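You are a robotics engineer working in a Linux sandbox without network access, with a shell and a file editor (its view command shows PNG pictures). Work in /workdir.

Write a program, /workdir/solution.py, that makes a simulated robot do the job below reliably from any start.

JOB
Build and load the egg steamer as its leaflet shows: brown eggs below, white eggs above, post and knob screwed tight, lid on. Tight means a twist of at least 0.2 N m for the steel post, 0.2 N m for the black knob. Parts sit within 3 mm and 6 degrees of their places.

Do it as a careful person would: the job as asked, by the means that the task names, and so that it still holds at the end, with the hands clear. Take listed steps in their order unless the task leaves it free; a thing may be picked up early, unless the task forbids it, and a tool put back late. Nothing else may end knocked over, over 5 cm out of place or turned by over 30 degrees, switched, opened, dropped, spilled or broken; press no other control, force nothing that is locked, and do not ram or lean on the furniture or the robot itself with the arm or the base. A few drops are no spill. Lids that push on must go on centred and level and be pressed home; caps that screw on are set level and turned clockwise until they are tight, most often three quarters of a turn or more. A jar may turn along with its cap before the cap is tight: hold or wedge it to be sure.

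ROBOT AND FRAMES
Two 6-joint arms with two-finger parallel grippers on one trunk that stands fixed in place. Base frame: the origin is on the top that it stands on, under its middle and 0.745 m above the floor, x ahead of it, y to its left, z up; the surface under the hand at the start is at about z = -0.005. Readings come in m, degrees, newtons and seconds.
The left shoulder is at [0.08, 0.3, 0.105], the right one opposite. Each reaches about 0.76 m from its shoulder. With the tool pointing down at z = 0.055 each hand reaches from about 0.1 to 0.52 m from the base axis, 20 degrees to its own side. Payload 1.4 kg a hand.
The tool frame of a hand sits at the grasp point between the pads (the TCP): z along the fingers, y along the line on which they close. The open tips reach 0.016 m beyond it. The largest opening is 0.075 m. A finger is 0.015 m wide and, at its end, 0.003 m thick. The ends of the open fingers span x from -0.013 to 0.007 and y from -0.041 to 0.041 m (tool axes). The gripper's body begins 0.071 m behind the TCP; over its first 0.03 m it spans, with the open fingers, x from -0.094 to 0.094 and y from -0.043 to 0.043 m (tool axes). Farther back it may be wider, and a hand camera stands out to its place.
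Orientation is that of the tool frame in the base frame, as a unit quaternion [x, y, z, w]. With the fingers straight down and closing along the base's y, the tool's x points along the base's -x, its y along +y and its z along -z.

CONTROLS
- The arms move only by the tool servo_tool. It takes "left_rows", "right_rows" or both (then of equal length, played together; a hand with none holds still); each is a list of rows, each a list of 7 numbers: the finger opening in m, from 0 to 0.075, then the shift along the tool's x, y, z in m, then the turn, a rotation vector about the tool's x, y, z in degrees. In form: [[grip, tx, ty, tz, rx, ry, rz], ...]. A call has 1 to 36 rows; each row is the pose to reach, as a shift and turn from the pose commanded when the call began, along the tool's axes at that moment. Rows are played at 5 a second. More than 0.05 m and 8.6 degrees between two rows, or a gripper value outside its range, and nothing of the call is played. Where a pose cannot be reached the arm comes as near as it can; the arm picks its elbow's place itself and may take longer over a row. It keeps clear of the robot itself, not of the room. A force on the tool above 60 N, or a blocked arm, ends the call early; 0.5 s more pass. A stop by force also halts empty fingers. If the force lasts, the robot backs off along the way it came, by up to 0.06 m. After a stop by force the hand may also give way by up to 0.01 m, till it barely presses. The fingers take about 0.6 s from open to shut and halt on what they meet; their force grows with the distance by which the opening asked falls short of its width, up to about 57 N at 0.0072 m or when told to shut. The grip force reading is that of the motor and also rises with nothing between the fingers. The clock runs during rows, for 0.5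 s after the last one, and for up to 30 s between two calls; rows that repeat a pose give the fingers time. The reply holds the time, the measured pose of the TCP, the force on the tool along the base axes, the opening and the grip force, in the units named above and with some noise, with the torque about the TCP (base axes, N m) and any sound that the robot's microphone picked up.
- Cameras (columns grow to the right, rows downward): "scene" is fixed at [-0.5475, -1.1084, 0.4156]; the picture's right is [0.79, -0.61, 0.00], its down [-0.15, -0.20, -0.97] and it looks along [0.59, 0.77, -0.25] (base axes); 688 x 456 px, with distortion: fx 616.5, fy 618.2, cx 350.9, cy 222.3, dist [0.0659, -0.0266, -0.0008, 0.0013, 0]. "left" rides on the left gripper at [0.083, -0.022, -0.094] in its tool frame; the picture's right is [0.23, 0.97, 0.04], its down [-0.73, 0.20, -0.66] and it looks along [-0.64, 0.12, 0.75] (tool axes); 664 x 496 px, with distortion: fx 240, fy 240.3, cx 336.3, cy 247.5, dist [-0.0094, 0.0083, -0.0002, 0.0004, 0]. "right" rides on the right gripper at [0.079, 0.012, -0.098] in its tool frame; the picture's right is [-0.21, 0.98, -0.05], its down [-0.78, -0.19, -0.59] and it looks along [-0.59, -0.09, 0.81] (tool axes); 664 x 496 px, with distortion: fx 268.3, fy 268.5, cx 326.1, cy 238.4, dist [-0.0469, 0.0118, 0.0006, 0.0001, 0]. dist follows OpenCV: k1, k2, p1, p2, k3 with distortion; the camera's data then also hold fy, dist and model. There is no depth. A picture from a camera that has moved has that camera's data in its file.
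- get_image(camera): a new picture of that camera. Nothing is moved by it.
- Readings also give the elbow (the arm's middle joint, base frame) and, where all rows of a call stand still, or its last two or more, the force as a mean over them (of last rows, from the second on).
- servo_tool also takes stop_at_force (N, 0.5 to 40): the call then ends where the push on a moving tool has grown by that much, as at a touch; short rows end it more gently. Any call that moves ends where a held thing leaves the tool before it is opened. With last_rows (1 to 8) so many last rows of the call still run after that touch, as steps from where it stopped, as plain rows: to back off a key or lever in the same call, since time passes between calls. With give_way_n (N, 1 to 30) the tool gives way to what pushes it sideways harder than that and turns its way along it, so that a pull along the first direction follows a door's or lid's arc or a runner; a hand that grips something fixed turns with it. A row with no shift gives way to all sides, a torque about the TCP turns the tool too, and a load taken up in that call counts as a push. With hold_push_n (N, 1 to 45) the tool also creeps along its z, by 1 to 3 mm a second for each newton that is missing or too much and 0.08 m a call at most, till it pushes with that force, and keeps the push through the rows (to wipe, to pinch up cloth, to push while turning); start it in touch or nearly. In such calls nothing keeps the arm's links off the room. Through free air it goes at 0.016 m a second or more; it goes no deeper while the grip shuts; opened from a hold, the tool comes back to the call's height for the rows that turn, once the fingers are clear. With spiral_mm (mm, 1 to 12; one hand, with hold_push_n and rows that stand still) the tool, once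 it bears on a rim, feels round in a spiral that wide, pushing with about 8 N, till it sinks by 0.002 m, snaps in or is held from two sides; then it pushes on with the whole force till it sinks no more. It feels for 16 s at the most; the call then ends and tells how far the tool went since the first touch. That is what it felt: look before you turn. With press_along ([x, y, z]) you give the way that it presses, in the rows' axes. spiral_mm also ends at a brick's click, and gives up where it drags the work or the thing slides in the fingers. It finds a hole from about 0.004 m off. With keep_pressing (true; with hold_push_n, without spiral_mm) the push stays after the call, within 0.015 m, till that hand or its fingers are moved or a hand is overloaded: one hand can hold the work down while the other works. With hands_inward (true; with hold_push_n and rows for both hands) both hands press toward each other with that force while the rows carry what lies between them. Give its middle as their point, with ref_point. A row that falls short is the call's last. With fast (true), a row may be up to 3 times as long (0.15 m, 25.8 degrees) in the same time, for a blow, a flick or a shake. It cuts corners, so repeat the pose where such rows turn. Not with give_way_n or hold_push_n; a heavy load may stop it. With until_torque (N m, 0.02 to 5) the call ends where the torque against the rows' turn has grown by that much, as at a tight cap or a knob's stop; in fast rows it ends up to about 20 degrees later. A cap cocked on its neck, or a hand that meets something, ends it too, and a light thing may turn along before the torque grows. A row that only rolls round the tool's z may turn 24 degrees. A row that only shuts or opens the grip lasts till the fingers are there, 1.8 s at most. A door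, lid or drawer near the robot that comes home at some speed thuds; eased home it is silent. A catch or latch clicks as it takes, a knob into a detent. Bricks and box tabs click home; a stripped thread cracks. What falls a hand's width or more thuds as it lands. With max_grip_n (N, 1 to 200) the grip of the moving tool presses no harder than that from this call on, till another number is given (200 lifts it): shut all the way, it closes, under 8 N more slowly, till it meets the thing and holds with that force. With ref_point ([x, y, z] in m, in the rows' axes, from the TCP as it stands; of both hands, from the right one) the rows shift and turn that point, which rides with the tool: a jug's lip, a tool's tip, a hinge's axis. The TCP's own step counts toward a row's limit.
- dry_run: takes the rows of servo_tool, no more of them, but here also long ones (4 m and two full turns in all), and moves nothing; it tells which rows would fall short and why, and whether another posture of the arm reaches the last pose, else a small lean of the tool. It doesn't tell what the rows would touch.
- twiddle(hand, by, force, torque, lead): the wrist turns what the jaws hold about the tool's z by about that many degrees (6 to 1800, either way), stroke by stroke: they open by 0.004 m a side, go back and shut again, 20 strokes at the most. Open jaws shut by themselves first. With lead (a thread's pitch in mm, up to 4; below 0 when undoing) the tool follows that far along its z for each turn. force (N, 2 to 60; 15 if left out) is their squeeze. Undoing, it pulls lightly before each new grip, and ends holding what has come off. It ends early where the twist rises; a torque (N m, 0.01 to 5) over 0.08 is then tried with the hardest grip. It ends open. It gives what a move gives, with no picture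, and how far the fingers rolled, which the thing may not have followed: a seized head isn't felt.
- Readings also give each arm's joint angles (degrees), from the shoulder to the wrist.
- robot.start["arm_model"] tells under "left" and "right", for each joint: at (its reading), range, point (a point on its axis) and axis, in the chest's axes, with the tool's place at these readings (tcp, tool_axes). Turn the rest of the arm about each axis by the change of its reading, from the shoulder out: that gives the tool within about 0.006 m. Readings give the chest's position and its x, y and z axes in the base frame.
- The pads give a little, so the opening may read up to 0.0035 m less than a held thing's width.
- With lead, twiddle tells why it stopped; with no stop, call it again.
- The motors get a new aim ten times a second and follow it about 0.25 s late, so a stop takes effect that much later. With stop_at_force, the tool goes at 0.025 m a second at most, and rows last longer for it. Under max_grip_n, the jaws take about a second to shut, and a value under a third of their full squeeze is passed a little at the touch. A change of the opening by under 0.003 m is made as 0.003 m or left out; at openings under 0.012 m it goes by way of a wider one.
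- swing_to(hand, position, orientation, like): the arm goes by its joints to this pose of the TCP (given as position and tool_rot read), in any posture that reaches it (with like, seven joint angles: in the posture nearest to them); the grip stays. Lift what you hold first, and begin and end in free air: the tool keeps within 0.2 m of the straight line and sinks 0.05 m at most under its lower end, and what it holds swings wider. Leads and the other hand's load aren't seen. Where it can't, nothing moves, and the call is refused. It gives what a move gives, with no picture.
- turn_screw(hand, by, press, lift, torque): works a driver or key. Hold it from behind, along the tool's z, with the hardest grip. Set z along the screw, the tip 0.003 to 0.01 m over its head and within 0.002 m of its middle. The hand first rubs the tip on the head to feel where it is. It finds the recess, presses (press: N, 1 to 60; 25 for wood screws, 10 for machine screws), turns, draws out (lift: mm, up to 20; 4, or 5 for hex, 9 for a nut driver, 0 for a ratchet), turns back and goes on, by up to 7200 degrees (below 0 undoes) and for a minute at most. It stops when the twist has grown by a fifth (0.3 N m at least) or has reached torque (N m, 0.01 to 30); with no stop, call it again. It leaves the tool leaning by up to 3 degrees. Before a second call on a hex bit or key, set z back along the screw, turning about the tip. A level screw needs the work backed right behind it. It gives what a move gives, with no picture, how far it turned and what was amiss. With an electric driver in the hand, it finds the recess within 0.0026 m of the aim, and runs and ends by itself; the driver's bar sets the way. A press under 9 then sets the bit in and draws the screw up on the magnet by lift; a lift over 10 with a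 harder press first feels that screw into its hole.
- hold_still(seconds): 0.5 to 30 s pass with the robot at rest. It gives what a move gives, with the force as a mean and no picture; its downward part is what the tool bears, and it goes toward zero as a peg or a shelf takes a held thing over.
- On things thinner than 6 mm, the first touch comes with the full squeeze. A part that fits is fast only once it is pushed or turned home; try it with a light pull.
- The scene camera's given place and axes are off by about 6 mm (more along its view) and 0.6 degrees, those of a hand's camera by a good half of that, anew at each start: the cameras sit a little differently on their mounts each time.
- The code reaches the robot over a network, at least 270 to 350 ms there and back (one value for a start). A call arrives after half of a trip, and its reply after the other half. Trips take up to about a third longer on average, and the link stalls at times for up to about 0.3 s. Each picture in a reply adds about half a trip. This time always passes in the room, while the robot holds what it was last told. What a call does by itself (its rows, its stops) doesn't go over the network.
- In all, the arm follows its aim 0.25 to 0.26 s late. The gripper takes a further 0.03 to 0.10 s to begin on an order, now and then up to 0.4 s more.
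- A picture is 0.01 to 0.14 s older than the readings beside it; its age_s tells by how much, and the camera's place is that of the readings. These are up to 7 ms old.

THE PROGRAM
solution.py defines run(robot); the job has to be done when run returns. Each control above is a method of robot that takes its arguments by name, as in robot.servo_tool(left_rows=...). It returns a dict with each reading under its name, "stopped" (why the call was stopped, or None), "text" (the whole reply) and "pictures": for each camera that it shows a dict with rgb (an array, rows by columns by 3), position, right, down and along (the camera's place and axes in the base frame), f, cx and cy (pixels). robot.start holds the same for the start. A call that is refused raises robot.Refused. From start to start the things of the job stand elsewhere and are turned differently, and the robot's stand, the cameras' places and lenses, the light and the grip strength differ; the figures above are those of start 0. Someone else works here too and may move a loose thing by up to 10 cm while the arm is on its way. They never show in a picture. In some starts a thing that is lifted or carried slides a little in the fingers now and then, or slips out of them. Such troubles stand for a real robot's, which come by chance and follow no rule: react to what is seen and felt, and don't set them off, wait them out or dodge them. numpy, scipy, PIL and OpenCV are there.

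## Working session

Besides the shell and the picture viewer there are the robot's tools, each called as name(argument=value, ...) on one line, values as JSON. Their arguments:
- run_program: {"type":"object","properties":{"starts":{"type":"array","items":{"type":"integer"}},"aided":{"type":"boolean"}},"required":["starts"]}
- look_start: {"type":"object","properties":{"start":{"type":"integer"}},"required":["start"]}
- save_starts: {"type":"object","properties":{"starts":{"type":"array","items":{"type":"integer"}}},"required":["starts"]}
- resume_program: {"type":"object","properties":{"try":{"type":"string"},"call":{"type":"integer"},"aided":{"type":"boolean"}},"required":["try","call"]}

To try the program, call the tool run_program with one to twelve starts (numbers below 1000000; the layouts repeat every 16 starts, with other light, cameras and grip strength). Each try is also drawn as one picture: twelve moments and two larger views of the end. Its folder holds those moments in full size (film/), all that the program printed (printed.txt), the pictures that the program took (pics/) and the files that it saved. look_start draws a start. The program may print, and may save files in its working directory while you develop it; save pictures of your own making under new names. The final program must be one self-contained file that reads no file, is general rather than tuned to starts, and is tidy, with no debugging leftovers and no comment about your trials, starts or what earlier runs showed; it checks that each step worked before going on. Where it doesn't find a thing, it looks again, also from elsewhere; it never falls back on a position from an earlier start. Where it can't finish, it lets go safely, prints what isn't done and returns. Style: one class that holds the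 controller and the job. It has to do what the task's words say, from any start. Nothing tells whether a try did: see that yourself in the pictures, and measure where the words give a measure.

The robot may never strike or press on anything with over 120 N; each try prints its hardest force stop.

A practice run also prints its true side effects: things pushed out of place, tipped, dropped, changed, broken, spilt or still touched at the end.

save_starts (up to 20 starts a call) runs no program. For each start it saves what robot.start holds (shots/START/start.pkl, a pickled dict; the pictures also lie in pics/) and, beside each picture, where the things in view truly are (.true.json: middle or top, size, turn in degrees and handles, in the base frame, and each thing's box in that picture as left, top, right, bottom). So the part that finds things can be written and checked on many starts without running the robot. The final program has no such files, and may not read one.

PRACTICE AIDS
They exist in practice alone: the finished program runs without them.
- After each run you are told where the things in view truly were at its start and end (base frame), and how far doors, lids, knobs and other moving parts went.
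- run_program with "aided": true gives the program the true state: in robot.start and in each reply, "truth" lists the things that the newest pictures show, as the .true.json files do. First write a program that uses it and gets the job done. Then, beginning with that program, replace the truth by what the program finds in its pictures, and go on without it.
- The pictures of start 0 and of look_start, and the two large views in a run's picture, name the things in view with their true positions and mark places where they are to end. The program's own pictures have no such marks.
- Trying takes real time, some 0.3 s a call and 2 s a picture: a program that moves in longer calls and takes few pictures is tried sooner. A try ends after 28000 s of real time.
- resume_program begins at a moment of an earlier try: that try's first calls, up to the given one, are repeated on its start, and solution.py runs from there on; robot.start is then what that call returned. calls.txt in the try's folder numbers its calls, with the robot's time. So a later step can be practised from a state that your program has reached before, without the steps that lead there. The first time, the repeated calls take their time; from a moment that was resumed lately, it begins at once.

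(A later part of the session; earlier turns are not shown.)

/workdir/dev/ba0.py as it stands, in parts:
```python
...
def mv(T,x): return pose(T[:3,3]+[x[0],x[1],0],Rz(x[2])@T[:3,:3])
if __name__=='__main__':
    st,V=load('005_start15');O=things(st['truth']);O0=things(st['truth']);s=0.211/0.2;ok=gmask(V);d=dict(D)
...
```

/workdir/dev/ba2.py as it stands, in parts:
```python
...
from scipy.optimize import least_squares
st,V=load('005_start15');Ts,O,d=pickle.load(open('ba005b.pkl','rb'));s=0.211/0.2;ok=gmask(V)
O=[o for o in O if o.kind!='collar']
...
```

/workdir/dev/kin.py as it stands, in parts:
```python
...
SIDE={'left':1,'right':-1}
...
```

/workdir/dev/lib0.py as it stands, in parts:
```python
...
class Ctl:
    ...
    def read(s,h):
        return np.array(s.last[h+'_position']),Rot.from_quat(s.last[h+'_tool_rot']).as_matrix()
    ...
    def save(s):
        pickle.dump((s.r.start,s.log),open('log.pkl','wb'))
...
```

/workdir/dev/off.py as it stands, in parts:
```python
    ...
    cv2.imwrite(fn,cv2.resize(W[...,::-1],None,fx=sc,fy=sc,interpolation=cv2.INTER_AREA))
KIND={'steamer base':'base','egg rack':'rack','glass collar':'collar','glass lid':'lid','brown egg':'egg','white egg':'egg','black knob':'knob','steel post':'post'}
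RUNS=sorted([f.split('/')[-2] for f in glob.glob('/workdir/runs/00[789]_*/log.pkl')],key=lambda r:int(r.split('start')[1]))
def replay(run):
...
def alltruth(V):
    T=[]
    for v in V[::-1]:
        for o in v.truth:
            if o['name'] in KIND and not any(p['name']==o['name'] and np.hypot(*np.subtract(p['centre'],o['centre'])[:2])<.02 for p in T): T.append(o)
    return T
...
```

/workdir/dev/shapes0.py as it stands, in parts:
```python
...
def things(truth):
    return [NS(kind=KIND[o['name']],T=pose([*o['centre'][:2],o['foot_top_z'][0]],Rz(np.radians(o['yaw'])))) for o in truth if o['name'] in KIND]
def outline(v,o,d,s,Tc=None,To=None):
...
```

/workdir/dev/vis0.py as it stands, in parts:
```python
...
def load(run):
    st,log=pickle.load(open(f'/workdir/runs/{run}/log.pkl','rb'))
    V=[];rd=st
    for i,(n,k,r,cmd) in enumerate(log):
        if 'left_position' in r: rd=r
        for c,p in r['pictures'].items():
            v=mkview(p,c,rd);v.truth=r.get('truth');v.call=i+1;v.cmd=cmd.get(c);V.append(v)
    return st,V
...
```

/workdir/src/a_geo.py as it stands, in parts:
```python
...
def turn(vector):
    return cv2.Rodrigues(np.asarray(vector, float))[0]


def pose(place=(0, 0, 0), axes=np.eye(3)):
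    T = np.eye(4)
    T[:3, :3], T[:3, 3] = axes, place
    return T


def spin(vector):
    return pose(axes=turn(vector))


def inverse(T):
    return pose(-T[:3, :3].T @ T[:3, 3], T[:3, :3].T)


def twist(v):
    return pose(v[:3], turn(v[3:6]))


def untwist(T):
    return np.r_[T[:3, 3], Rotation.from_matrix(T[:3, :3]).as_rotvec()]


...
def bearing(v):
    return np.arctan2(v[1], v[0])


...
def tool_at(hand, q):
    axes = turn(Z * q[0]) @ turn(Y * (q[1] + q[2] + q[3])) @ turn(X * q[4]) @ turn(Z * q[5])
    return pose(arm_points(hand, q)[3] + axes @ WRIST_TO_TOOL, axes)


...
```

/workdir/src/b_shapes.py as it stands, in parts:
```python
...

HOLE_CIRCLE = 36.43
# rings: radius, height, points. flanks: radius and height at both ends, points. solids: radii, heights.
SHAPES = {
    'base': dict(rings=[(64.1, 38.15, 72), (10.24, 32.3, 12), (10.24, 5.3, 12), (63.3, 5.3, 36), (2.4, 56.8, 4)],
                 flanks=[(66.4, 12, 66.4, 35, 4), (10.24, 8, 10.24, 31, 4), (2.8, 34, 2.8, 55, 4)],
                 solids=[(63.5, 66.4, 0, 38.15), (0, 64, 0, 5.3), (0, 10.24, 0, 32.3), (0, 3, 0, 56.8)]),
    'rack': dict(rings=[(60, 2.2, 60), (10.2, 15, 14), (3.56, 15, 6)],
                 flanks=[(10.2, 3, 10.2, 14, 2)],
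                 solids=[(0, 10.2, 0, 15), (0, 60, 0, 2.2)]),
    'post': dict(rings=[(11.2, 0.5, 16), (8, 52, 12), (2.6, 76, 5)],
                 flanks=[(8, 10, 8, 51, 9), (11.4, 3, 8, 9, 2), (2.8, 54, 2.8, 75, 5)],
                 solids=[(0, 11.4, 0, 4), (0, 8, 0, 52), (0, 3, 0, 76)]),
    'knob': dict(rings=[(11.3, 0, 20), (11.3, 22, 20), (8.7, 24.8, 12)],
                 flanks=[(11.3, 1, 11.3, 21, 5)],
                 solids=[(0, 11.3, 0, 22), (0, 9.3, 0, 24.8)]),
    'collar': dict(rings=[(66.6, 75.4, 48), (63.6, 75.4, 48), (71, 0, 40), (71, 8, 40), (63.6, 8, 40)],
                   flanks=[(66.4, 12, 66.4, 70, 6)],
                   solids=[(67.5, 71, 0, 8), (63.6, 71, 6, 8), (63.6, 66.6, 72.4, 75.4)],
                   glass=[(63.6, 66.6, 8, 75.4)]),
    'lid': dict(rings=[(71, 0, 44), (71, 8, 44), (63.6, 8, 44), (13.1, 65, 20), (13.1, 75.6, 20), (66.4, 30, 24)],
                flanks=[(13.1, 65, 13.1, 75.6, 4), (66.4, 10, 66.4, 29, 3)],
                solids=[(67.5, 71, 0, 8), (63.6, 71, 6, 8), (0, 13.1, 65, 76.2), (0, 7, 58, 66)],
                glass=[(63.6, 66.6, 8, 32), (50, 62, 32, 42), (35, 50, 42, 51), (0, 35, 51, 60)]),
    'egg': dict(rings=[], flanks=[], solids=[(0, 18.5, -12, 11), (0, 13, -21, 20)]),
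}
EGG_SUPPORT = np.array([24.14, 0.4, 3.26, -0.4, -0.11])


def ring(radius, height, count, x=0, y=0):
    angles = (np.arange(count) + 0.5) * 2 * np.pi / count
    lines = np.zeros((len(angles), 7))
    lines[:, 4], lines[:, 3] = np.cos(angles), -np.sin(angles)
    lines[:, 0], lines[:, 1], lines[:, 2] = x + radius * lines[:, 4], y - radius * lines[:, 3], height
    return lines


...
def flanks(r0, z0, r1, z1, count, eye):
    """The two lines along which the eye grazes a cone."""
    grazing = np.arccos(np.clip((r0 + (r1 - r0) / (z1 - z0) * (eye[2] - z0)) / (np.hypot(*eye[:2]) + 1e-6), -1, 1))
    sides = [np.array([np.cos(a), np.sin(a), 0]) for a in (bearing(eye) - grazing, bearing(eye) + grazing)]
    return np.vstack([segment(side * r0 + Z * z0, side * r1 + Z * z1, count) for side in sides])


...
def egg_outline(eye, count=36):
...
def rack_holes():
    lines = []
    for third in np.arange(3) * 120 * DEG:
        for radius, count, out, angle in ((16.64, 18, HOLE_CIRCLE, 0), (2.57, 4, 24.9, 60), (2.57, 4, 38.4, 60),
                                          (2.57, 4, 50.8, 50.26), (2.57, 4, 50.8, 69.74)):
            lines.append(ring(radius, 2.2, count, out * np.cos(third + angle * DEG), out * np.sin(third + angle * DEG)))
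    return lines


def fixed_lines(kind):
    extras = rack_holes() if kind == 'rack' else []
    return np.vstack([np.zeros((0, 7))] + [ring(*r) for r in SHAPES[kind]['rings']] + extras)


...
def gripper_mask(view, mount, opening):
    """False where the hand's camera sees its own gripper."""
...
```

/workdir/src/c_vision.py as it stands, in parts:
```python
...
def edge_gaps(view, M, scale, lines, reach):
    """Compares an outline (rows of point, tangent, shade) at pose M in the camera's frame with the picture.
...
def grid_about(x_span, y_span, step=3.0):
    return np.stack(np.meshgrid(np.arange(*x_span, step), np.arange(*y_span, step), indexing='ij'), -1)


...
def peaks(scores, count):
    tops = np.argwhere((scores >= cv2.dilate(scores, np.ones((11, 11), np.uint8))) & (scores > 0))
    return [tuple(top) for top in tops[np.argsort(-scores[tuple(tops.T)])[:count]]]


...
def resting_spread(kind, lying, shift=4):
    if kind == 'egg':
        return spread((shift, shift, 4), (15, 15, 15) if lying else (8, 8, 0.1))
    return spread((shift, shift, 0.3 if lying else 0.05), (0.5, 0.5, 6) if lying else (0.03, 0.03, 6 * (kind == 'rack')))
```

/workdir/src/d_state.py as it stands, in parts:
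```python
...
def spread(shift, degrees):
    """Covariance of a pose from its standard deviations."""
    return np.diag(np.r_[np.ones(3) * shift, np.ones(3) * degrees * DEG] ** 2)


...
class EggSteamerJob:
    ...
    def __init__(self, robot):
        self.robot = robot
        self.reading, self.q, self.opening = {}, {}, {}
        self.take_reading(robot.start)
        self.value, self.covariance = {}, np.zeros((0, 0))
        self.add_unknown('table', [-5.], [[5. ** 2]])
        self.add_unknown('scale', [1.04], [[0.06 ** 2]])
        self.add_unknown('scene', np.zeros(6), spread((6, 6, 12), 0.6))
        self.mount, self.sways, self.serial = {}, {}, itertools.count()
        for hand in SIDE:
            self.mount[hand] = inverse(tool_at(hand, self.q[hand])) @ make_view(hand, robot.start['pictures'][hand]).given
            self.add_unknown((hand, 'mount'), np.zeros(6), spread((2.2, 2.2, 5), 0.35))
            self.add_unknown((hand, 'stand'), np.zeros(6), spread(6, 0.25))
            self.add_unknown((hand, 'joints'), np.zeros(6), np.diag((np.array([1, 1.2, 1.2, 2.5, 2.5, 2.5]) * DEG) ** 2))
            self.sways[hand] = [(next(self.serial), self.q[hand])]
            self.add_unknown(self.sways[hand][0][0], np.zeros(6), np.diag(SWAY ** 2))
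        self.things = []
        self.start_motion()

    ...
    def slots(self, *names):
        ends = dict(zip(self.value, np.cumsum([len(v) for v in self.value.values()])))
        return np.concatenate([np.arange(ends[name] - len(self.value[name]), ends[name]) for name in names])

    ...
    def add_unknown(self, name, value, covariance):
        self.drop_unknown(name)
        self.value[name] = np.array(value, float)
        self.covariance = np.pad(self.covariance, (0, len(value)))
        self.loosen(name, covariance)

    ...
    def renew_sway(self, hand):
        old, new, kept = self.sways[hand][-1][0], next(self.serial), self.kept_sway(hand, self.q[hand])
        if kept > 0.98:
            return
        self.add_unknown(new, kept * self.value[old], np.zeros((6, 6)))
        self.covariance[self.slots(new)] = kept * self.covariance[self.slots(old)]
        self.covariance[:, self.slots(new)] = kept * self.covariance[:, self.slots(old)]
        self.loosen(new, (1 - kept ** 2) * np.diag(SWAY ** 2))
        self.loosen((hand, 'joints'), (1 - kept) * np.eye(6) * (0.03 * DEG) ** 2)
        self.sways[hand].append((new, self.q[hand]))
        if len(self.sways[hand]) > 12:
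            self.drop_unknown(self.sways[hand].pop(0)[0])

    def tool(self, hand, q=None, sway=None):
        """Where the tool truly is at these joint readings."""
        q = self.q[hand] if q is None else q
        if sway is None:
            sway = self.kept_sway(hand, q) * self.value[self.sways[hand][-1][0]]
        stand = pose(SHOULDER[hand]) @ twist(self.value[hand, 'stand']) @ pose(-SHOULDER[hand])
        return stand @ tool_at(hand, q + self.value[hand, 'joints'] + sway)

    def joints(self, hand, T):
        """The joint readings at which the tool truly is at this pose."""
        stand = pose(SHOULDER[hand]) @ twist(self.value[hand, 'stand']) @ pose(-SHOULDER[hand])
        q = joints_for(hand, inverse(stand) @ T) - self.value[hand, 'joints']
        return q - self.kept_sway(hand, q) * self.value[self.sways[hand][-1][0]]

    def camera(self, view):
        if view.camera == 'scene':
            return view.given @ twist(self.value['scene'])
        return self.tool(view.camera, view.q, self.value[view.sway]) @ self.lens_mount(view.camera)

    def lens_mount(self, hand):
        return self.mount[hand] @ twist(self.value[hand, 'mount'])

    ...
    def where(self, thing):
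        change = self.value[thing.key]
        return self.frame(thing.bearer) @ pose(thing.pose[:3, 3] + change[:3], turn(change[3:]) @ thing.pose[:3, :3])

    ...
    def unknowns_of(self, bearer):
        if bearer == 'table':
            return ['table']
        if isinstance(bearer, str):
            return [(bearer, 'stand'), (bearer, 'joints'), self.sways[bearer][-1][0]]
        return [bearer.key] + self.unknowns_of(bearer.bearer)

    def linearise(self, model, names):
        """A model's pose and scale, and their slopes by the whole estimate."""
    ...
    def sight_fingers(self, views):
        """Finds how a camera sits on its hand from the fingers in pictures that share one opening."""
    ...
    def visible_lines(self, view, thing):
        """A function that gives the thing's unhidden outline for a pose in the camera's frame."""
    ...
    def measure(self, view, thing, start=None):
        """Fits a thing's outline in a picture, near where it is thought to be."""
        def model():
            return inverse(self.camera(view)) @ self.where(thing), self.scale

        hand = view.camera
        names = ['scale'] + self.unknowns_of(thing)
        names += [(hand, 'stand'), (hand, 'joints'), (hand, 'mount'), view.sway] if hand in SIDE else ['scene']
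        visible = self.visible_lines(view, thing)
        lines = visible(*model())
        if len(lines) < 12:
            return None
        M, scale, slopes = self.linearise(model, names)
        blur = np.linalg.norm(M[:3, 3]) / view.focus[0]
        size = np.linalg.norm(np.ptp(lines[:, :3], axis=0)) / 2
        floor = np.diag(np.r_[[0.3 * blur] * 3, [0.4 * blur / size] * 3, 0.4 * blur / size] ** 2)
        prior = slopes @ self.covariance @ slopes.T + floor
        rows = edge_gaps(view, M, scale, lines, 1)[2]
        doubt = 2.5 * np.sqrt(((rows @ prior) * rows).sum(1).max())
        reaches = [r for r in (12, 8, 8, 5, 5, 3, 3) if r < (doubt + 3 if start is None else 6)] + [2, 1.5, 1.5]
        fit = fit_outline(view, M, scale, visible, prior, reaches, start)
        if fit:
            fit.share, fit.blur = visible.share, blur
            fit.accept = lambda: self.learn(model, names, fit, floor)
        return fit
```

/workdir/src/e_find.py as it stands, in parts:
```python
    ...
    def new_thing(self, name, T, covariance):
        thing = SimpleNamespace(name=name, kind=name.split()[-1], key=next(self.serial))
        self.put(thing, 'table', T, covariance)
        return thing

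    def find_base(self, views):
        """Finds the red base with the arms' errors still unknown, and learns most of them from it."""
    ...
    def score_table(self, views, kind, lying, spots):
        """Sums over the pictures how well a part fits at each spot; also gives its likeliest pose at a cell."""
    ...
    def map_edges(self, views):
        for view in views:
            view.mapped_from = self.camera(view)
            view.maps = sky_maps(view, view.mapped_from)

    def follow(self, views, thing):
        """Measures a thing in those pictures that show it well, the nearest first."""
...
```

View /workdir/dev/m.png

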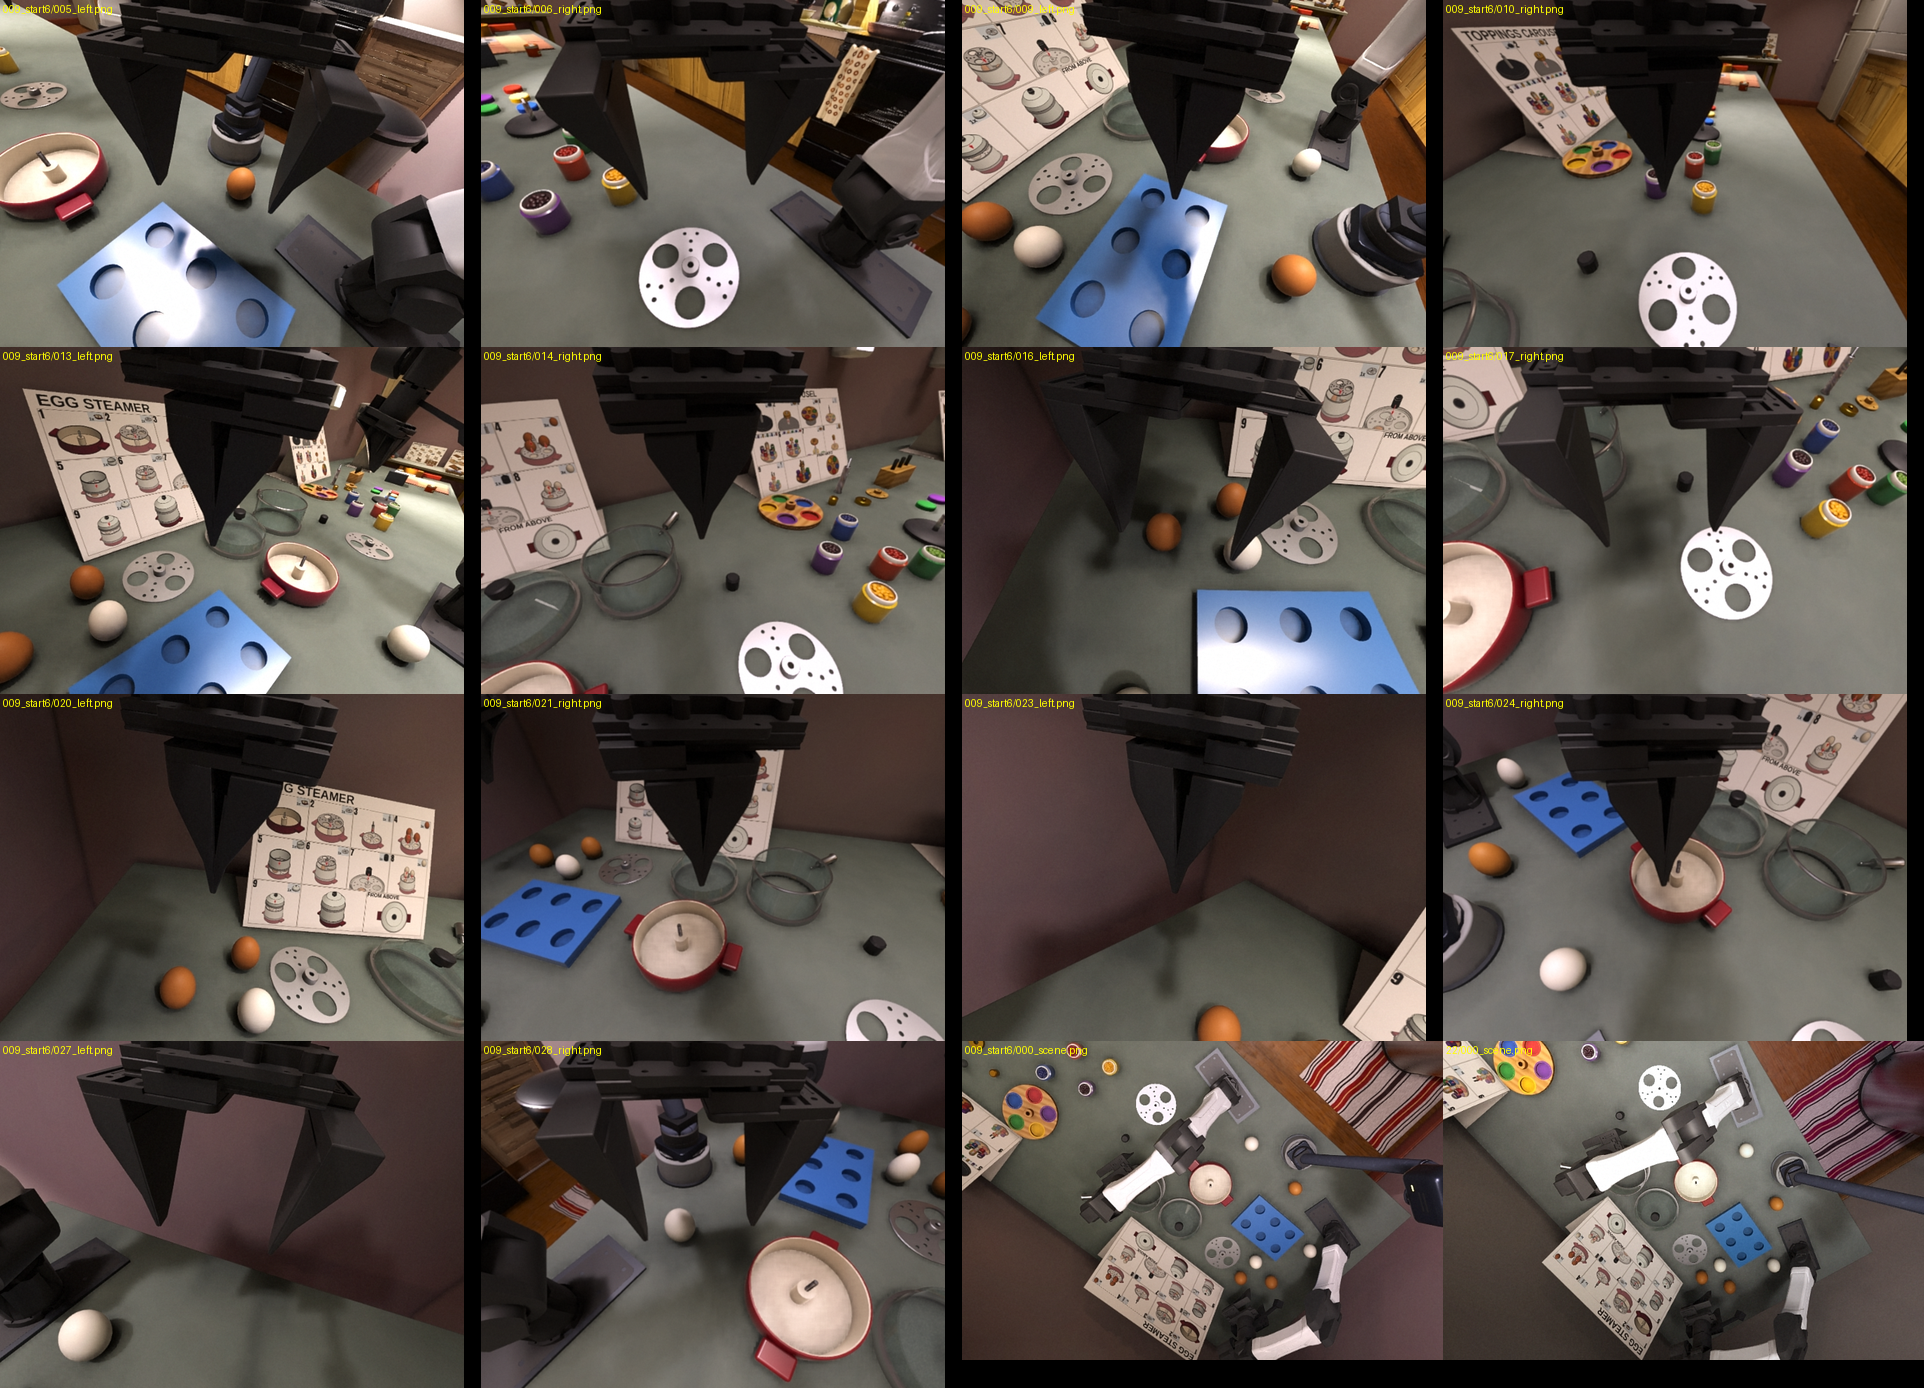

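```bash
cd /workdir/src && sed -i 's/if len(self.sways\[hand\]) > 12:/if len(self.sways[hand]) > KEPT_VIEWS:/; s/^SWAY = np.array(\(.*\)$/SWAY = np.array(\1\nKEPT_VIEWS = 20/' d_state.py && cd ../dev && cat > dims.py <<'E'
import off
from off import *
import scipy.linalg as sl
off.KEPT_VIEWS=99
for k in SHAPES:
    for f in('rings','flanks'): SHAPES[k][f]=[list(map(float,r[:-1]))+[r[-1]] for r in SHAPES[k][f]]
PAR=[(k,'rings',i,j) for k in SHAPES for i in range(len(SHAPES[k]['rings'])) for j in(0,1)]+[(k,'flanks',i,j) for k in SHAPES for i in range(len(SHAPES[k]['flanks'])) for j in(0,2)]+[('egg','s',0,j) for j in range(5)]+[('rack','hc',0,0)]
def get(): return np.array([EGG_SUPPORT[j] if f=='s' else off.HOLE_CIRCLE if f=='hc' else SHAPES[k][f][i][j] for k,f,i,j in PAR])
def put(d,kinds=SHAPES):
    for (k,f,i,j),x in zip(PAR,d):
        if f=='s': EGG_SUPPORT[j]=x
        elif f=='hc': off.HOLE_CIRCLE=x
        else: SHAPES[k][f][i][j]=x
    for k in kinds: FIXED_LINES[k]=fixed_lines(k)
def full(kind,eye): return egg_outline(eye) if kind=='egg' else np.vstack([FIXED_LINES[kind]]+[flanks(*f,eye) for f in SHAPES[kind]['flanks']])
D0=get()
if os.path.exists('/tmp/dims.npy'): put(np.load('/tmp/dims.npy'))
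def one(run):
    job,V=replay(run);V=[v for v in V];T=alltruth(V);V=[v for v in V if v.camera!='scene']
    for h in SIDE:
        for w in(75,0):
            W=[v for v in V if v.camera==h and abs(v.opening-w)<1]
            if W: job.sight_fingers(W)
    for v in V: v.free=gripper_mask(v,job.lens_mount(v.camera),v.opening)
    ho=[o for v in V for o in v.truth if o['name']=='egg holder']+[o for o in job.robot.start['truth'] if o['name']=='egg holder']
    job.add_unknown('scale',[ho[0]['size'][0]/.2],[[.0015**2]])
    tb=[o for o in T if o['name']=='steamer base'][0]
    x0=np.concatenate(list(job.value.values()));C=[job.covariance.copy()]
    b=job.find_base(V);C.append(spread((30,30,.05),.02));of=job.where(b)[:2,3]-np.multiply(tb['centre'][:2],1000);b.truth=tb
    for kinds in(['egg','rack','collar'],['lid','knob','post']):
      job.map_edges(V[:14])
      for kind in kinds:
        for o in T:
            if KIND[o['name']]!=kind or (kind=='egg' and o['tilt']>1) or (kind!='egg' and kind!='rack' and sum(p['name']==o['name'] for p in T)>1): continue
            c=np.multiply(o['centre'][:2],1000)+of;g=grid_about((c[0]-18,c[0]+18),(c[1]-18,c[1]+18))
            s,pa=job.score_table(V[:14],kind,kind=='post',g);pk=peaks(s,1)
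            if not pk: continue
            S=resting_spread(kind,kind=='post')
            if kind=='egg': S=spread((6,6,8 if o['foot_top_z'][0]>tb['foot_top_z'][0]+.002 else .2),.3)
            th=job.new_thing(kind,pa(pk[0]),S);C.append(S);job.follow(V,th);job.things.append(th);th.truth=o
    K=np.linalg.inv(sl.block_diag(*C)+1e-12*np.eye(len(job.covariance)));x=np.concatenate(list(job.value.values()));x0=np.r_[x0,np.zeros(len(x)-len(x0))]
    n=len(PAR);d=get();H=sl.block_diag(np.zeros((n,n)),K);g=np.r_[np.zeros(n),K@(x0-x)];stat={}
    for t in job.things[1:]:
        if t.kind=='post': continue
        for a in(0,1):
            J=np.zeros(len(g));J[n+job.slots(t.key)[a]]=1;J[n+job.slots(b.key)[a]]=-1
            r=1000*(t.truth['centre'][a]-tb['centre'][a])-(job.where(t)-job.where(b))[a,3];H+=np.outer(J,J)/.2;g+=J*r/.2
            stat.setdefault('pos',[]).append(r)
    for v in V:
        for t in job.things:
            f=job.measure(v,t)
            if not f or f.support<SUPPORT[t.kind] or f.share<.4 or f.blur>1.7: continue
            names=['scale']+job.unknowns_of(t)+[(v.camera,k) for k in('stand','joints','mount')]+[v.sway]
            M,s,S=job.linearise(lambda:(inverse(job.camera(v))@job.where(t),job.scale),names)
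            eye=inverse(f.pose)[:3,3]/f.scale;L=job.visible_lines(v,t)(f.pose,f.scale);A=full(t.kind,eye)
            ix=np.abs(L[:,None,:3]-A[None,:,:3]).sum(2).argmin(1)
            ga,fo,so=edge_gaps(v,f.pose,f.scale,L,2);Jd=np.zeros((len(L),n))
            for i,p in enumerate(PAR):
                if p[0]==t.kind:
                    e=d.copy();e[i]+=.01;put(e,[t.kind]);Jd[:,i]=((full(t.kind,eye)-A)[ix,:3]*so[:,:3]).sum(1)*100*s
            put(d,[t.kind])
            w=fo/(1+(ga/.8)**2)**2/.5;J=np.c_[Jd,so@S];r=ga-so@np.r_[untwist(inverse(f.pose)@M),s-f.scale]
            H+=J.T*w@J;g+=J.T*w@r
            st=stat.setdefault(t.kind,np.zeros((2,len(A))));st[0,ix]+=1;st[1,ix]+=fo&(abs(ga)<.7)
    B=np.linalg.solve(H[n:,n:],np.c_[H[n:,:n],g[n:]]);R=H[:n,n:]@B
    x=x+B[:,-1];val=dict(zip(job.value,np.split(x,np.cumsum([len(v) for v in job.value.values()])[:-1])))
    for h in SIDE:
        stat[h]=np.r_[val[h,'joints']/DEG,val[h,'stand'][:3]-np.r_[val[b.key][:2]+b.pose[:2,3]-np.multiply(tb['centre'][:2],1000),val['table']-1000*tb['foot_top_z'][0]],val[h,'stand'][3:]/DEG]
        stat[h,'sw']=[val[k]/DEG for k,_ in job.sways[h][1:]]
    return H[:n,:n]-R[:,:n],g[:n]-R[:,n],stat
if __name__=='__main__':
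    from multiprocessing import Pool
    runs=['005_start15']+[r for r in RUNS if not r.endswith('start10')]
    with Pool(2,maxtasksperchild=1) as p: R=p.map(one,runs,1)
    d=get();H=sum(r[0] for r in R)+np.eye(len(d))/1.;g=sum(r[1] for r in R)+(D0-d)/1.
    for c in([1,1,1,1,1],):
        J=np.zeros(len(d));i=PAR.index(('egg','s',0,0));J[i+1]=J[i+3]=1;H+=np.outer(J,J)*1e6;g-=J*(J@d)*1e6
    e=d+1.3*np.linalg.solve(H,g);np.save('/tmp/dims.npy',e);put(e);print('step',np.abs(e-d).max())
    for k in SHAPES:
        st=sum(r[2].get(k,0) for r in R);i=0;print(k,end=': ')
        for r in SHAPES[k]['rings']+SHAPES[k]['flanks']:
            m=r[-1]*(1 if len(r)==3 else 2);print('(%s, %d) %.2f'%(', '.join('%.2f'%x for x in r[:-1]),r[-1],st[1,i:i+m].sum()/st[0,i:i+m].sum()),end='; ');i+=m
        print()
    print(EGG_SUPPORT,off.HOLE_CIRCLE,'pos rms',np.std(sum([r[2].get('pos',[]) for r in R],[])))
    if len(sys.argv)>1:
        A=np.array([r[2][h] for r in R[1:] for h in SIDE]);print(A[:10],A.mean(0),A.std(0));print(np.std([s for r in R for h in SIDE for s in r[2][h,'sw']],0))
E
export OMP_NUM_THREADS=1 OPENBLAS_NUM_THREADS=1; rm -f /tmp/dims.npy; time python3 dims.py; python3 dims.py >/dev/null;  python3 dims.py >/dev/null; python3 dims.py 1
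```

```text
step 1.5721476015160754
base: (64.39, 37.87, 72) 0.96; (10.44, 32.06, 12) 0.60; (10.10, 4.91, 12) 0.79; (63.32, 4.92, 36) 0.78; (2.41, 56.20, 4) 0.45; (66.35, 12.00, 66.85, 35.00, 4) 0.65; (9.62, 8.00, 10.29, 31.00, 4) 0.47; (2.76, 34.00, 2.81, 55.00, 4) 0.93; 
rack: (59.78, 1.89, 60) 0.94; (10.04, 14.46, 14) 0.44; (3.45, 14.30, 6) 0.77; (10.68, 3.00, 10.52, 14.00, 2) 0.95; 
post: (11.14, 0.85, 16) 0.57; (7.95, 52.27, 12) 0.41; (2.49, 76.36, 5) 0.51; (8.29, 10.00, 8.24, 51.00, 9) 0.65; (11.73, 3.00, 8.47, 9.00, 2) 0.53; (2.81, 54.00, 2.73, 75.00, 5) 0.69; 
knob: (11.19, 0.38, 20) 0.94; (11.25, 21.11, 20) 0.82; (8.53, 24.04, 12) 0.75; (11.07, 1.00, 11.22, 21.00, 5) 0.99; 
collar: (66.59, 75.20, 48) 0.46; (64.00, 75.31, 48) 0.59; (70.91, -0.55, 40) 0.72; (70.85, 8.93, 40) 0.44; (63.61, 8.31, 40) 0.55; (66.54, 12.00, 66.84, 70.00, 6) 0.62; 
lid: (71.04, -0.32, 44) 0.65; (70.93, 9.57, 44) 0.50; (63.88, 9.32, 44) 0.62; (13.24, 65.15, 20) 0.55; (13.25, 76.11, 20) 0.72; (66.63, 31.12, 24) 0.23; (13.10, 65.00, 13.20, 75.60, 4) 0.99; (66.52, 10.00, 66.95, 29.00, 3) 0.49; 
egg: 
[24.07 -0.58  3.08  0.58 -0.23] 36.38547962103425 pos rms 2.2992365187138715
Still running in the background as job /tmp/bash_jobs.1000/ee6621581928 (pid 2631).
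real	2m38.955s
user	4m56.061s
sys	0m5.588s
/workdir/dev/dims.py:82: RuntimeWarning: invalid value encountered in scalar divide
  m=r[-1]*(1 if len(r)==3 else 2);print('(%s, %d) %.2f'%(', '.join('%.2f'%x for x in r[:-1]),r[-1],st[1,i:i+m].sum()/st[0,i:i+m].sum()),end='; ');i+=m
/workdir/dev/dims.py:82: RuntimeWarning: invalid value encountered in scalar divide
  m=r[-1]*(1 if len(r)==3 else 2);print('(%s, %d) %.2f'%(', '.join('%.2f'%x for x in r[:-1]),r[-1],st[1,i:i+m].sum()/st[0,i:i+m].sum()),end='; ');i+=m
```

```bash
sleep 45; cat /tmp/bash_jobs.1000/ee6621581928/stdout | tail -22
```

```text
egg: 
[24.07 -0.58  3.08  0.58 -0.23] 36.38547962103425 pos rms 2.2992365187138715
step 0.833825562011894
base: (64.33, 37.65, 72) 0.96; (10.44, 31.88, 12) 0.61; (10.11, 4.87, 12) 0.76; (63.07, 5.01, 36) 0.82; (2.49, 55.84, 4) 0.41; (65.92, 12.00, 66.90, 35.00, 4) 0.65; (9.16, 8.00, 10.45, 31.00, 4) 0.64; (2.76, 34.00, 2.81, 55.00, 4) 0.92; 
rack: (59.78, 1.90, 60) 0.95; (9.59, 13.40, 14) 0.69; (3.58, 15.19, 6) nan; (10.43, 3.00, 11.14, 14.00, 2) 0.95; 
post: (11.03, 0.39, 16) 0.56; (8.01, 51.75, 12) 0.42; (2.51, 76.10, 5) 0.47; (8.58, 10.00, 8.41, 51.00, 9) 0.84; (11.47, 3.00, 8.44, 9.00, 2) 0.73; (2.76, 54.00, 2.70, 75.00, 5) 0.71; 
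knob: (11.23, 0.27, 20) 0.97; (11.27, 21.19, 20) 0.81; (8.72, 24.99, 12) nan; (11.08, 1.00, 11.25, 21.00, 5) 0.98; 
collar: (66.12, 74.85, 48) 0.58; (64.27, 75.35, 48) 0.63; (70.80, -0.89, 40) 0.83; (70.80, 9.53, 40) 0.76; (63.87, 9.23, 40) 0.66; (66.93, 12.00, 67.01, 70.00, 6) 0.68; 
lid: (70.64, -0.97, 44) 0.82; (70.72, 9.65, 44) 0.70; (63.84, 9.56, 44) 0.70; (13.05, 64.28, 20) 0.70; (13.23, 75.77, 20) 0.74; (66.71, 31.32, 24) 0.23; (13.06, 65.00, 13.19, 75.60, 4) 1.00; (66.38, 10.00, 67.21, 29.00, 3) 0.54; 
egg: 
[24.1  -0.47  3.1   0.47 -0.22] 36.38259981211512 pos rms 2.154165760822397
[[ -0.59   0.08  -1.12   0.32  -2.23   3.09  -3.64  -5.33  -3.98   0.14  -0.33  -0.04]
 [  0.11   0.32  -0.52  -1.28   0.13  -0.38  -7.96   0.24  -3.94  -0.01  -0.9    0.01]
 [ -0.69  -0.39  -0.58   0.06  -2.06   1.39  -4.64  -4.05  -5.27   0.01  -0.38  -0.04]
 [  0.18  -0.24  -0.04   0.25   1.05  -0.38  -0.97   2.17  -2.84   0.14  -0.49   0.01]
 [ -0.33   0.08  -0.68  -0.03  -0.58   2.55  -3.61  -2.41  -3.49   0.05  -0.67  -0.02]
 [ -0.31  -0.57  -1.03   6.69  -0.76   0.38  21.07  -1.52 -11.29   0.02  -0.11  -0.02]
 [ -0.05   0.59  -0.46   3.92   0.3    0.64  12.24   1.03  -4.38   0.32  -0.82  -0.  ]
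 [  0.37  -0.1   -0.82   2.57   1.02  -1.43   7.44   1.72  -7.01   0.09  -0.52   0.02]
 [ -0.35  -0.05  -0.75   3.55   0.24   1.59  10.55  -0.1   -8.51   0.09  -0.62  -0.02]
 [  0.44  -0.18  -0.51  -1.04   1.74   3.23  -7.23   0.66  -3.76   0.07  -0.44   0.03]] [ 0.01 -0.04 -0.57  1.4   0.2   0.75  2.31 -0.34 -5.44  0.08 -0.54  0.  ] [0.47 0.27 0.36 2.27 1.56 2.15 9.38 2.39 2.03 0.16 0.2  0.03]
[0.08 0.08 0.07 0.12 0.15 0.09]
```

```bash
cd /workdir/src && python3 - <<'E'
s=open('b_shapes.py').read()
a=s.index('HOLE_CIRCLE =');b=s.index('def ring(')
s=s[:a]+'''HOLE_CIRCLE = 36.4
# rings: radius, height, points. flanks: radius and height at both ends, points. solids, glass: radii, heights.
SHAPES = {
    'base': dict(rings=[(64.35, 37.75, 72), (10.4, 31.9, 12), (10.1, 4.9, 12), (63.1, 5, 36), (2.5, 56, 4)],
                 flanks=[(66, 12, 66.85, 35, 4), (9.8, 8, 10.35, 31, 4), (2.8, 34, 2.8, 55, 4)],
                 solids=[(63.5, 66.5, 0, 37.75), (0, 64, 0, 4.9), (0, 10.2, 0, 31.9), (0, 3, 0, 56.2)]),
    'rack': dict(rings=[(59.8, 1.9, 60), (9.7, 14, 14), (3.5, 14.4, 6)],
                 flanks=[(10.6, 3, 10.7, 13, 2)],
                 solids=[(0, 10.5, 0, 14.4), (0, 60, 0, 2)]),
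    'post': dict(rings=[(11.05, 0.4, 16), (8.05, 51.9, 12), (2.5, 76.1, 5)],
                 flanks=[(8.55, 10, 8.45, 51, 9), (11.45, 3, 8.45, 9, 2), (2.75, 54, 2.75, 75, 5)],
                 solids=[(0, 11.4, 0, 4), (0, 8.5, 0, 52), (0, 3, 0, 76)]),
    'knob': dict(rings=[(11.2, 0.3, 20), (11.25, 21.2, 20), (8.6, 24.3, 12)],
                 flanks=[(11.15, 1, 11.25, 21, 5)],
                 solids=[(0, 11.3, 0, 21.4), (0, 9.1, 0, 24.5)]),
    'collar': dict(rings=[(66.2, 74.9, 48), (64.2, 75.3, 48), (70.8, -0.7, 40), (70.8, 9.6, 40), (63.9, 9.4, 40)],
                   flanks=[(66.9, 12, 66.9, 70, 6)],
                   solids=[(67.5, 71, 0, 9.6), (63.8, 71, 7, 9.6), (63.8, 66.6, 72.4, 75.2)],
                   glass=[(63.8, 66.6, 8, 75.2)]),
    'lid': dict(rings=[(70.7, -0.8, 44), (70.75, 9.6, 44), (63.9, 9.5, 44), (13.1, 64.3, 20), (13.2, 75.8, 20)],
                flanks=[(13.1, 65, 13.2, 75, 4), (66.6, 11, 67, 29, 3)],
                solids=[(67.5, 71, 0, 9.6), (63.8, 71, 7, 9.6), (0, 13.1, 64.3, 76.2), (0, 7, 58, 66)],
                glass=[(63.8, 66.6, 8, 34), (50, 60, 32, 44), (35, 47, 42, 53), (0, 30, 51, 61)]),
    'egg': dict(rings=[], flanks=[], solids=[(0, 18.5, -13, 10), (0, 13, -21, 19)]),
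}
EGG_SUPPORT = np.array([24.1, -0.47, 3.1, 0.47, -0.22])


'''+s[b:]
s=s.replace("ring(radius, 2.2, count,","ring(radius, 2.1, count,")
open('b_shapes.py','w').write(s)
s=open('d_state.py').read()
s=s.replace("""            self.add_unknown((hand, 'stand'), np.zeros(6), spread(6, 0.25))
            self.add_unknown((hand, 'joints'), np.zeros(6), np.diag((np.array([1, 1.2, 1.2, 2.5, 2.5, 2.5]) * DEG) ** 2))
""","""            self.add_unknown((hand, 'stand'), np.zeros(6), spread(3, 0.25))
            self.add_unknown((hand, 'tool'), np.zeros(6), spread(4, 3))
            self.add_unknown((hand, 'joints'), np.zeros(6), np.eye(6) * (0.7 * DEG) ** 2)
""").replace("tool_at(hand, q + self.value[hand, 'joints'] + sway)","tool_at(hand, q + self.value[hand, 'joints'] + sway) @ twist(self.value[hand, 'tool'])")
s=s.replace("inverse(stand) @ T)","inverse(stand) @ T @ inverse(twist(self.value[hand, 'tool'])))")
s=s.replace("(bearer, 'stand'), (bearer, 'joints'),","(bearer, 'stand'), (bearer, 'joints'), (bearer, 'tool'),").replace("(hand, 'stand'), (hand, 'joints'), (hand, 'mount')","(hand, 'stand'), (hand, 'joints'), (hand, 'tool'), (hand, 'mount')")
open('d_state.py','w').write(s)
E
cd ../dev && python3 - <<'E'
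s=open('dims.py').read()
a=s.index('def one(run)');b=s.index("    K=np.linalg.inv(sl.block")
open('facs.py','w').write("import off\nfrom off import *\noff.KEPT_VIEWS=99\n"+s[a:b]+'''    F=[]
    for i,v in enumerate(V):
        for j,t in enumerate(job.things):
            f=job.measure(v,t)
            if not f or f.support<SUPPORT[t.kind]+.1 or f.share<.5 or f.blur>2.2 or t.kind=='post': continue
            F.append((i,j,f.pose,f.scale,f.information,f.pull))
    return dict(run=run,F=F,s=job.scale,views=[(v.camera,v.q) for v in V],mount={h:job.lens_mount(h) for h in SIDE},things=[(t.kind,t.truth,job.where(t)) for t in job.things])
if __name__=='__main__':
    from multiprocessing import Pool
    runs=['005_start15']+[r for r in RUNS if not r.endswith('start10')]
    with Pool(2,maxtasksperchild=1) as p: R=p.map(one,runs,1)
    pickle.dump(R,open('facs.pkl','wb'))
''')
E
export OMP_NUM_THREADS=1 OPENBLAS_NUM_THREADS=1; time python3 facs.py; cat > em.py <<'E'
from off import *
import scipy.linalg as sl
from scipy.optimize import minimize
R=pickle.load(open('facs.pkl','rb'))
def Ad(M): return np.array([untwist(inverse(M)@twist(e*1e-6)@M)/1e-6 for e in np.eye(6)]).T
# free camera poses per run with truth priors -> joint gaussian over true tool poses
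OUT=[]
for r in R:
    nv,nt=len(r['views']),len(r['things']);C=[tool_at(h,q) for h,q in r['views']];z=1000*r['things'][0][1]['foot_top_z'][0]
    T0=[pose(np.r_[np.multiply(o['centre'][:2],1000),(1000*o['centre'][2] if o['foot_top_z'][0]*1000>z+2 else z+26.98*r['s']) if k=='egg' else z],turn(Z*bearing(W[:,0]))) for k,o,W in r['things']];T=list(T0)
    P=np.kron(np.eye(nt),spread((.35,.35,.25),(.03,.03,3)));P[2::6,2::6]+=.1;K=np.linalg.inv(P)
    for it in range(8):
        H=sl.block_diag(np.kron(np.eye(nv),np.linalg.inv(spread(100,30))),K);g=np.r_[np.zeros(6*nv),-K@np.concatenate([untwist(inverse(a)@b) for a,b in zip(T0,T)])];chi=[]
        for i,j,M,s,L,pull in r['F']:
            N=inverse(C[i]@r['mount'][r['views'][i][0]])@T[j];Rz=spin(Z*bearing((inverse(M)@N)[:,0]))*1 if r['things'][j][0]!='rack' else np.eye(4)
            A=np.eye(7);A[:6,:6]=Ad(inverse(Rz));L=A.T@L@A;pull=A.T@pull;M=M@Rz
            e=np.r_[untwist(inverse(M)@N),r['s']-s];J=np.zeros((7,12));J[:6,:6]=-Ad(inverse(C[i])@T[j]);J[:6,6:]=np.eye(6)
            c=e@L@e-2*pull@e;chi.append(c);w=1/(1+max(c,0)/30) if it>2 else 1
            ix=np.r_[6*i:6*i+6,6*(nv+j):6*(nv+j)+6];H[np.ix_(ix,ix)]+=w*J.T@L@J;g[ix]+=w*J.T@(pull-L@e)
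        d=np.linalg.solve(H,g).reshape(-1,6);C=[c@twist(x) for c,x in zip(C,d)];T=[c@twist(x) for c,x in zip(T,d[nv:])]
    S=np.linalg.inv(H)
    print(r['run'],len(chi),np.percentile(chi,[50,90,100]),np.abs([untwist(inverse(a)@b)[:3] for a,b in zip(T0,T)]).max())
    for h in SIDE:
        I=[i for i,(c,q) in enumerate(r['views']) if c==h and np.sqrt(np.trace(S[6*i:6*i+3,6*i:6*i+3]))<3]
        if not I: continue
        ix=np.concatenate([np.arange(6*i,6*i+6) for i in I]);Q=[r['views'][i][1] for i in I]
        E=np.array([untwist(inverse(tool_at(h,q))@C[i]) for i,q in zip(I,Q)]);OUT.append((r['run'],h,Q,E,S[np.ix_(ix,ix)]))
pickle.dump(OUT,open('em.pkl','wb'))
for o in OUT[:1]+OUT[5:8]:
    print(o[:2]);print(np.c_[np.array(o[2])/DEG,o[3]*np.r_[1,1,1,[1/DEG]*3]].round(1))
E
python3 em.py
```

```text
005_start15 125 [ 1.25  5.07 25.98] 0.6649565189237023
007_start0 39 [ 1.96  5.39 13.37] 0.7586021121654198
009_start1 58 [ 2.02  8.59 18.42] 0.9047495428724801
009_start2 44 [ 3.01 13.45 21.19] 1.226847632334568
009_start3 54 [ 2.32  8.42 26.11] 1.317868446424296
009_start4 48 [ 1.13  5.01 23.43] 0.93086242255157
009_start5 51 [ 2.36  8.11 10.73] 1.3556842053811806
009_start6 52 [1.42 6.01 8.34] 1.0078639689977251
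009_start7 56 [ 1.42  5.87 13.93] 1.0329558626214634
007_start8 40 [ 1.9   9.98 32.32] 0.7678751434385305
008_start9 101 [ 1.23  3.62 22.69] 1.136101200819951
009_start11 43 [ 1.88  8.77 26.61] 0.9665798612252274
009_start12 48 [ 1.59  7.41 16.43] 0.7774843130543942
009_start13 52 [ 1.52  6.69 14.58] 0.7912125107490624
007_start14 41 [ 2.21 10.54 25.44] 1.1583199144763512
007_start19 63 [ 2.61  5.71 11.15] 1.3461701966922135
009_start31 47 [ 1.42  6.69 30.54] 0.7725116918951898
('005_start15', 'right')
[[ 44.5  -2.7 112.7  70.2  -0.4   0.1  -1.3  12.9   0.3  -0.3  -3.8   1.3]
 [ 54.1  -6.9 116.5  70.2  -0.2 -50.2 -11.2   6.2  -0.1   2.7  -2.8   1.3]
 [ 56.7 -13.2 121.8  71.1  -0.1 -87.6 -12.2  -2.8  -1.5   4.   -0.7   1.3]
 [ 49.9  -4.7 114.8  70.3  -0.1 -25.9  -7.3  11.3   0.7   1.4  -3.6   0.9]
 [ 45.3  -3.6 113.9  69.8  -0.   -0.5  -1.2  13.6   0.6  -0.2  -3.9   1. ]
 [ 35.9  -6.9 116.8  69.9   0.   50.3   8.1   8.9  -1.   -3.2  -2.3   0.9]
 [ 64.1   2.4 111.9  72.4  18.1  21.   -0.1  18.9  -2.3  -1.6  -3.2   2.6]
 [ 25.5   3.5 110.7  73.  -18.4 -20.5  -1.1   6.4   3.5   1.2  -3.9  -0.2]
 [ 44.6  -5.6 124.5  61.2  -0.5  -0.7  -1.9  12.2   0.6  -0.3  -3.8   1.2]
 [ 44.7  -0.6 124.6  55.   -0.5  -0.4  -1.7  12.8   0.5  -0.4  -3.8   1.1]
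 [ 24.1 -18.9 124.3  74.8  -0.    0.7   1.6   8.5   0.3  -0.5  -4.1   0.9]
 [ 23.6 -18.  132.5  65.   -0.    0.5   1.2   8.2   0.6  -0.5  -4.3   1. ]
 [ 23.5  16.9 115.8  76.9   0.3   0.4  -3.1   7.6   8.3  -0.6  -4.7   1.1]
 [  1.5   5.2 116.6  58.6   0.1 -42.4   1.5   1.2   0.2   2.2  -3.7   1.4]
 [-10.3  -9.1 129.5  48.1 -15.7 -53.3   2.3  -0.7  -5.2   3.   -2.9  -0.1]
 [ 20.7   4.5  99.3  51.8  -0.2   0.    0.6   5.8  -6.6  -0.3  -3.9   1.2]
 [ 25.5  34.7  60.4  84.4   0.1 -54.3  -2.2   4.8  -0.6   3.   -2.8   1.4]
 [ 52.3   6.4  99.6  49.5  -0.3   0.3  -3.1  13.4  -3.7  -0.1  -3.6   1.1]
 [ 52.7  40.9  56.2  82.8   0.2   0.1  -2.4  14.5   1.5   0.1  -3.6   1. ]
 [ 57.7  36.2  65.5  78.9   0.2 -54.3 -11.2   4.2   1.2   2.7  -2.3   1.3]
 [ 47.7  36.1  65.6  78.9   0.1  54.2   9.9  11.5   0.   -2.9  -2.1   1. ]
 [ 52.4   9.1 102.8  43.6  -0.1   0.1  -3.1  13.2  -3.5  -0.1  -3.6   1.1]
 [ 39.8  34.3  58.5  62.1   0.3   0.3  -0.8  11.6  -4.5  -0.3  -3.6   0.8]
 [ 39.7  19.   94.2  27.2   0.    0.2  -3.3  11.5  -7.3  -0.3  -3.6   0.9]
 [ 40.   46.1  41.2  70.9   0.5   0.2  -1.9  10.8  -2.7  -0.4  -3.5   0.8]
 [ 34.7  46.9  41.3  73.6 -17.1 -41.8  -6.    5.2   0.8   2.   -2.7  -0.2]
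 [ 71.8  26.7  71.   81.7  -0.4  -0.5  -7.6  17.5   2.7  -0.   -3.3   1.2]
 [ 71.9  26.   80.9  73.6  -0.4  -0.3  -7.2  16.5   3.   -0.   -3.4   1.2]
 [ 71.7  -2.1 117.   40.7  -0.4  -0.4  -5.7  16.6  -0.3   0.   -3.4   1. ]]
('009_start2', 'left')
[[-51.6  -2.3  99.   83.7   0.2  17.5  -3.1  -1.9  -1.5  -1.6  -0.4   2.6]
 [-42.2 -11.1  93.1  79.5   0.2   0.4  -0.3  -3.8  -3.3  -1.   -1.5   3.3]
 [ -0.5   4.6 100.4  81.6  -0.4  -0.5   1.3   0.3  -1.4  -0.5  -1.4   2.9]
 [ -0.2  -8.8  91.9  76.5  -0.   -0.2   3.4  -0.1  -4.7  -0.5  -1.1   2.8]
 [ 17.6  -9.3  94.9  76.8 -10.1 -30.1   3.3   3.5  -4.3   0.6  -0.8   2.7]
 [ 28.4  -9.9 102.   85.8 -10.2 -80.5  -0.5   3.4  -1.9   1.1   0.4   2.7]]
('009_start2', 'right')
[[ 41.4 -10.9  92.8  79.6   0.4   0.3  15.4 -13.6   1.1  -0.6   5.3   0.5]
 [ 51.3  -2.3  97.8  83.3  -0.3 -16.1  18.7 -11.9  -1.9  -2.    4.5   0.7]
 [ 67.4 -13.6 108.4  85.    0.  -76.7  24.5  15.    1.4  -5.2   0.5   0.5]]
('009_start3', 'left')
[[-67.2 -13.3 108.4  84.8   0.1  77.1  14.2  -7.5   2.6   3.9   1.4   0.6]
 [-51.5  -2.4  99.1  83.7  -0.   17.3  11.    5.4  -0.2   0.5   3.7   0.9]
 [-42.3 -11.2  93.4  79.5  -0.3   0.4  10.1   6.3   1.3  -0.3   3.8   1.2]
 [ -0.4   4.9 100.3  81.5  -0.2   0.4   1.5   1.9  -3.7   0.4   2.9   0.9]
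 [ -0.2  -8.6  91.8  76.6  -0.3   0.1   4.5   0.9   0.2   0.3   3.5   0.8]]
real	2m38.717s
user	4m54.061s
sys	0m5.349s
```

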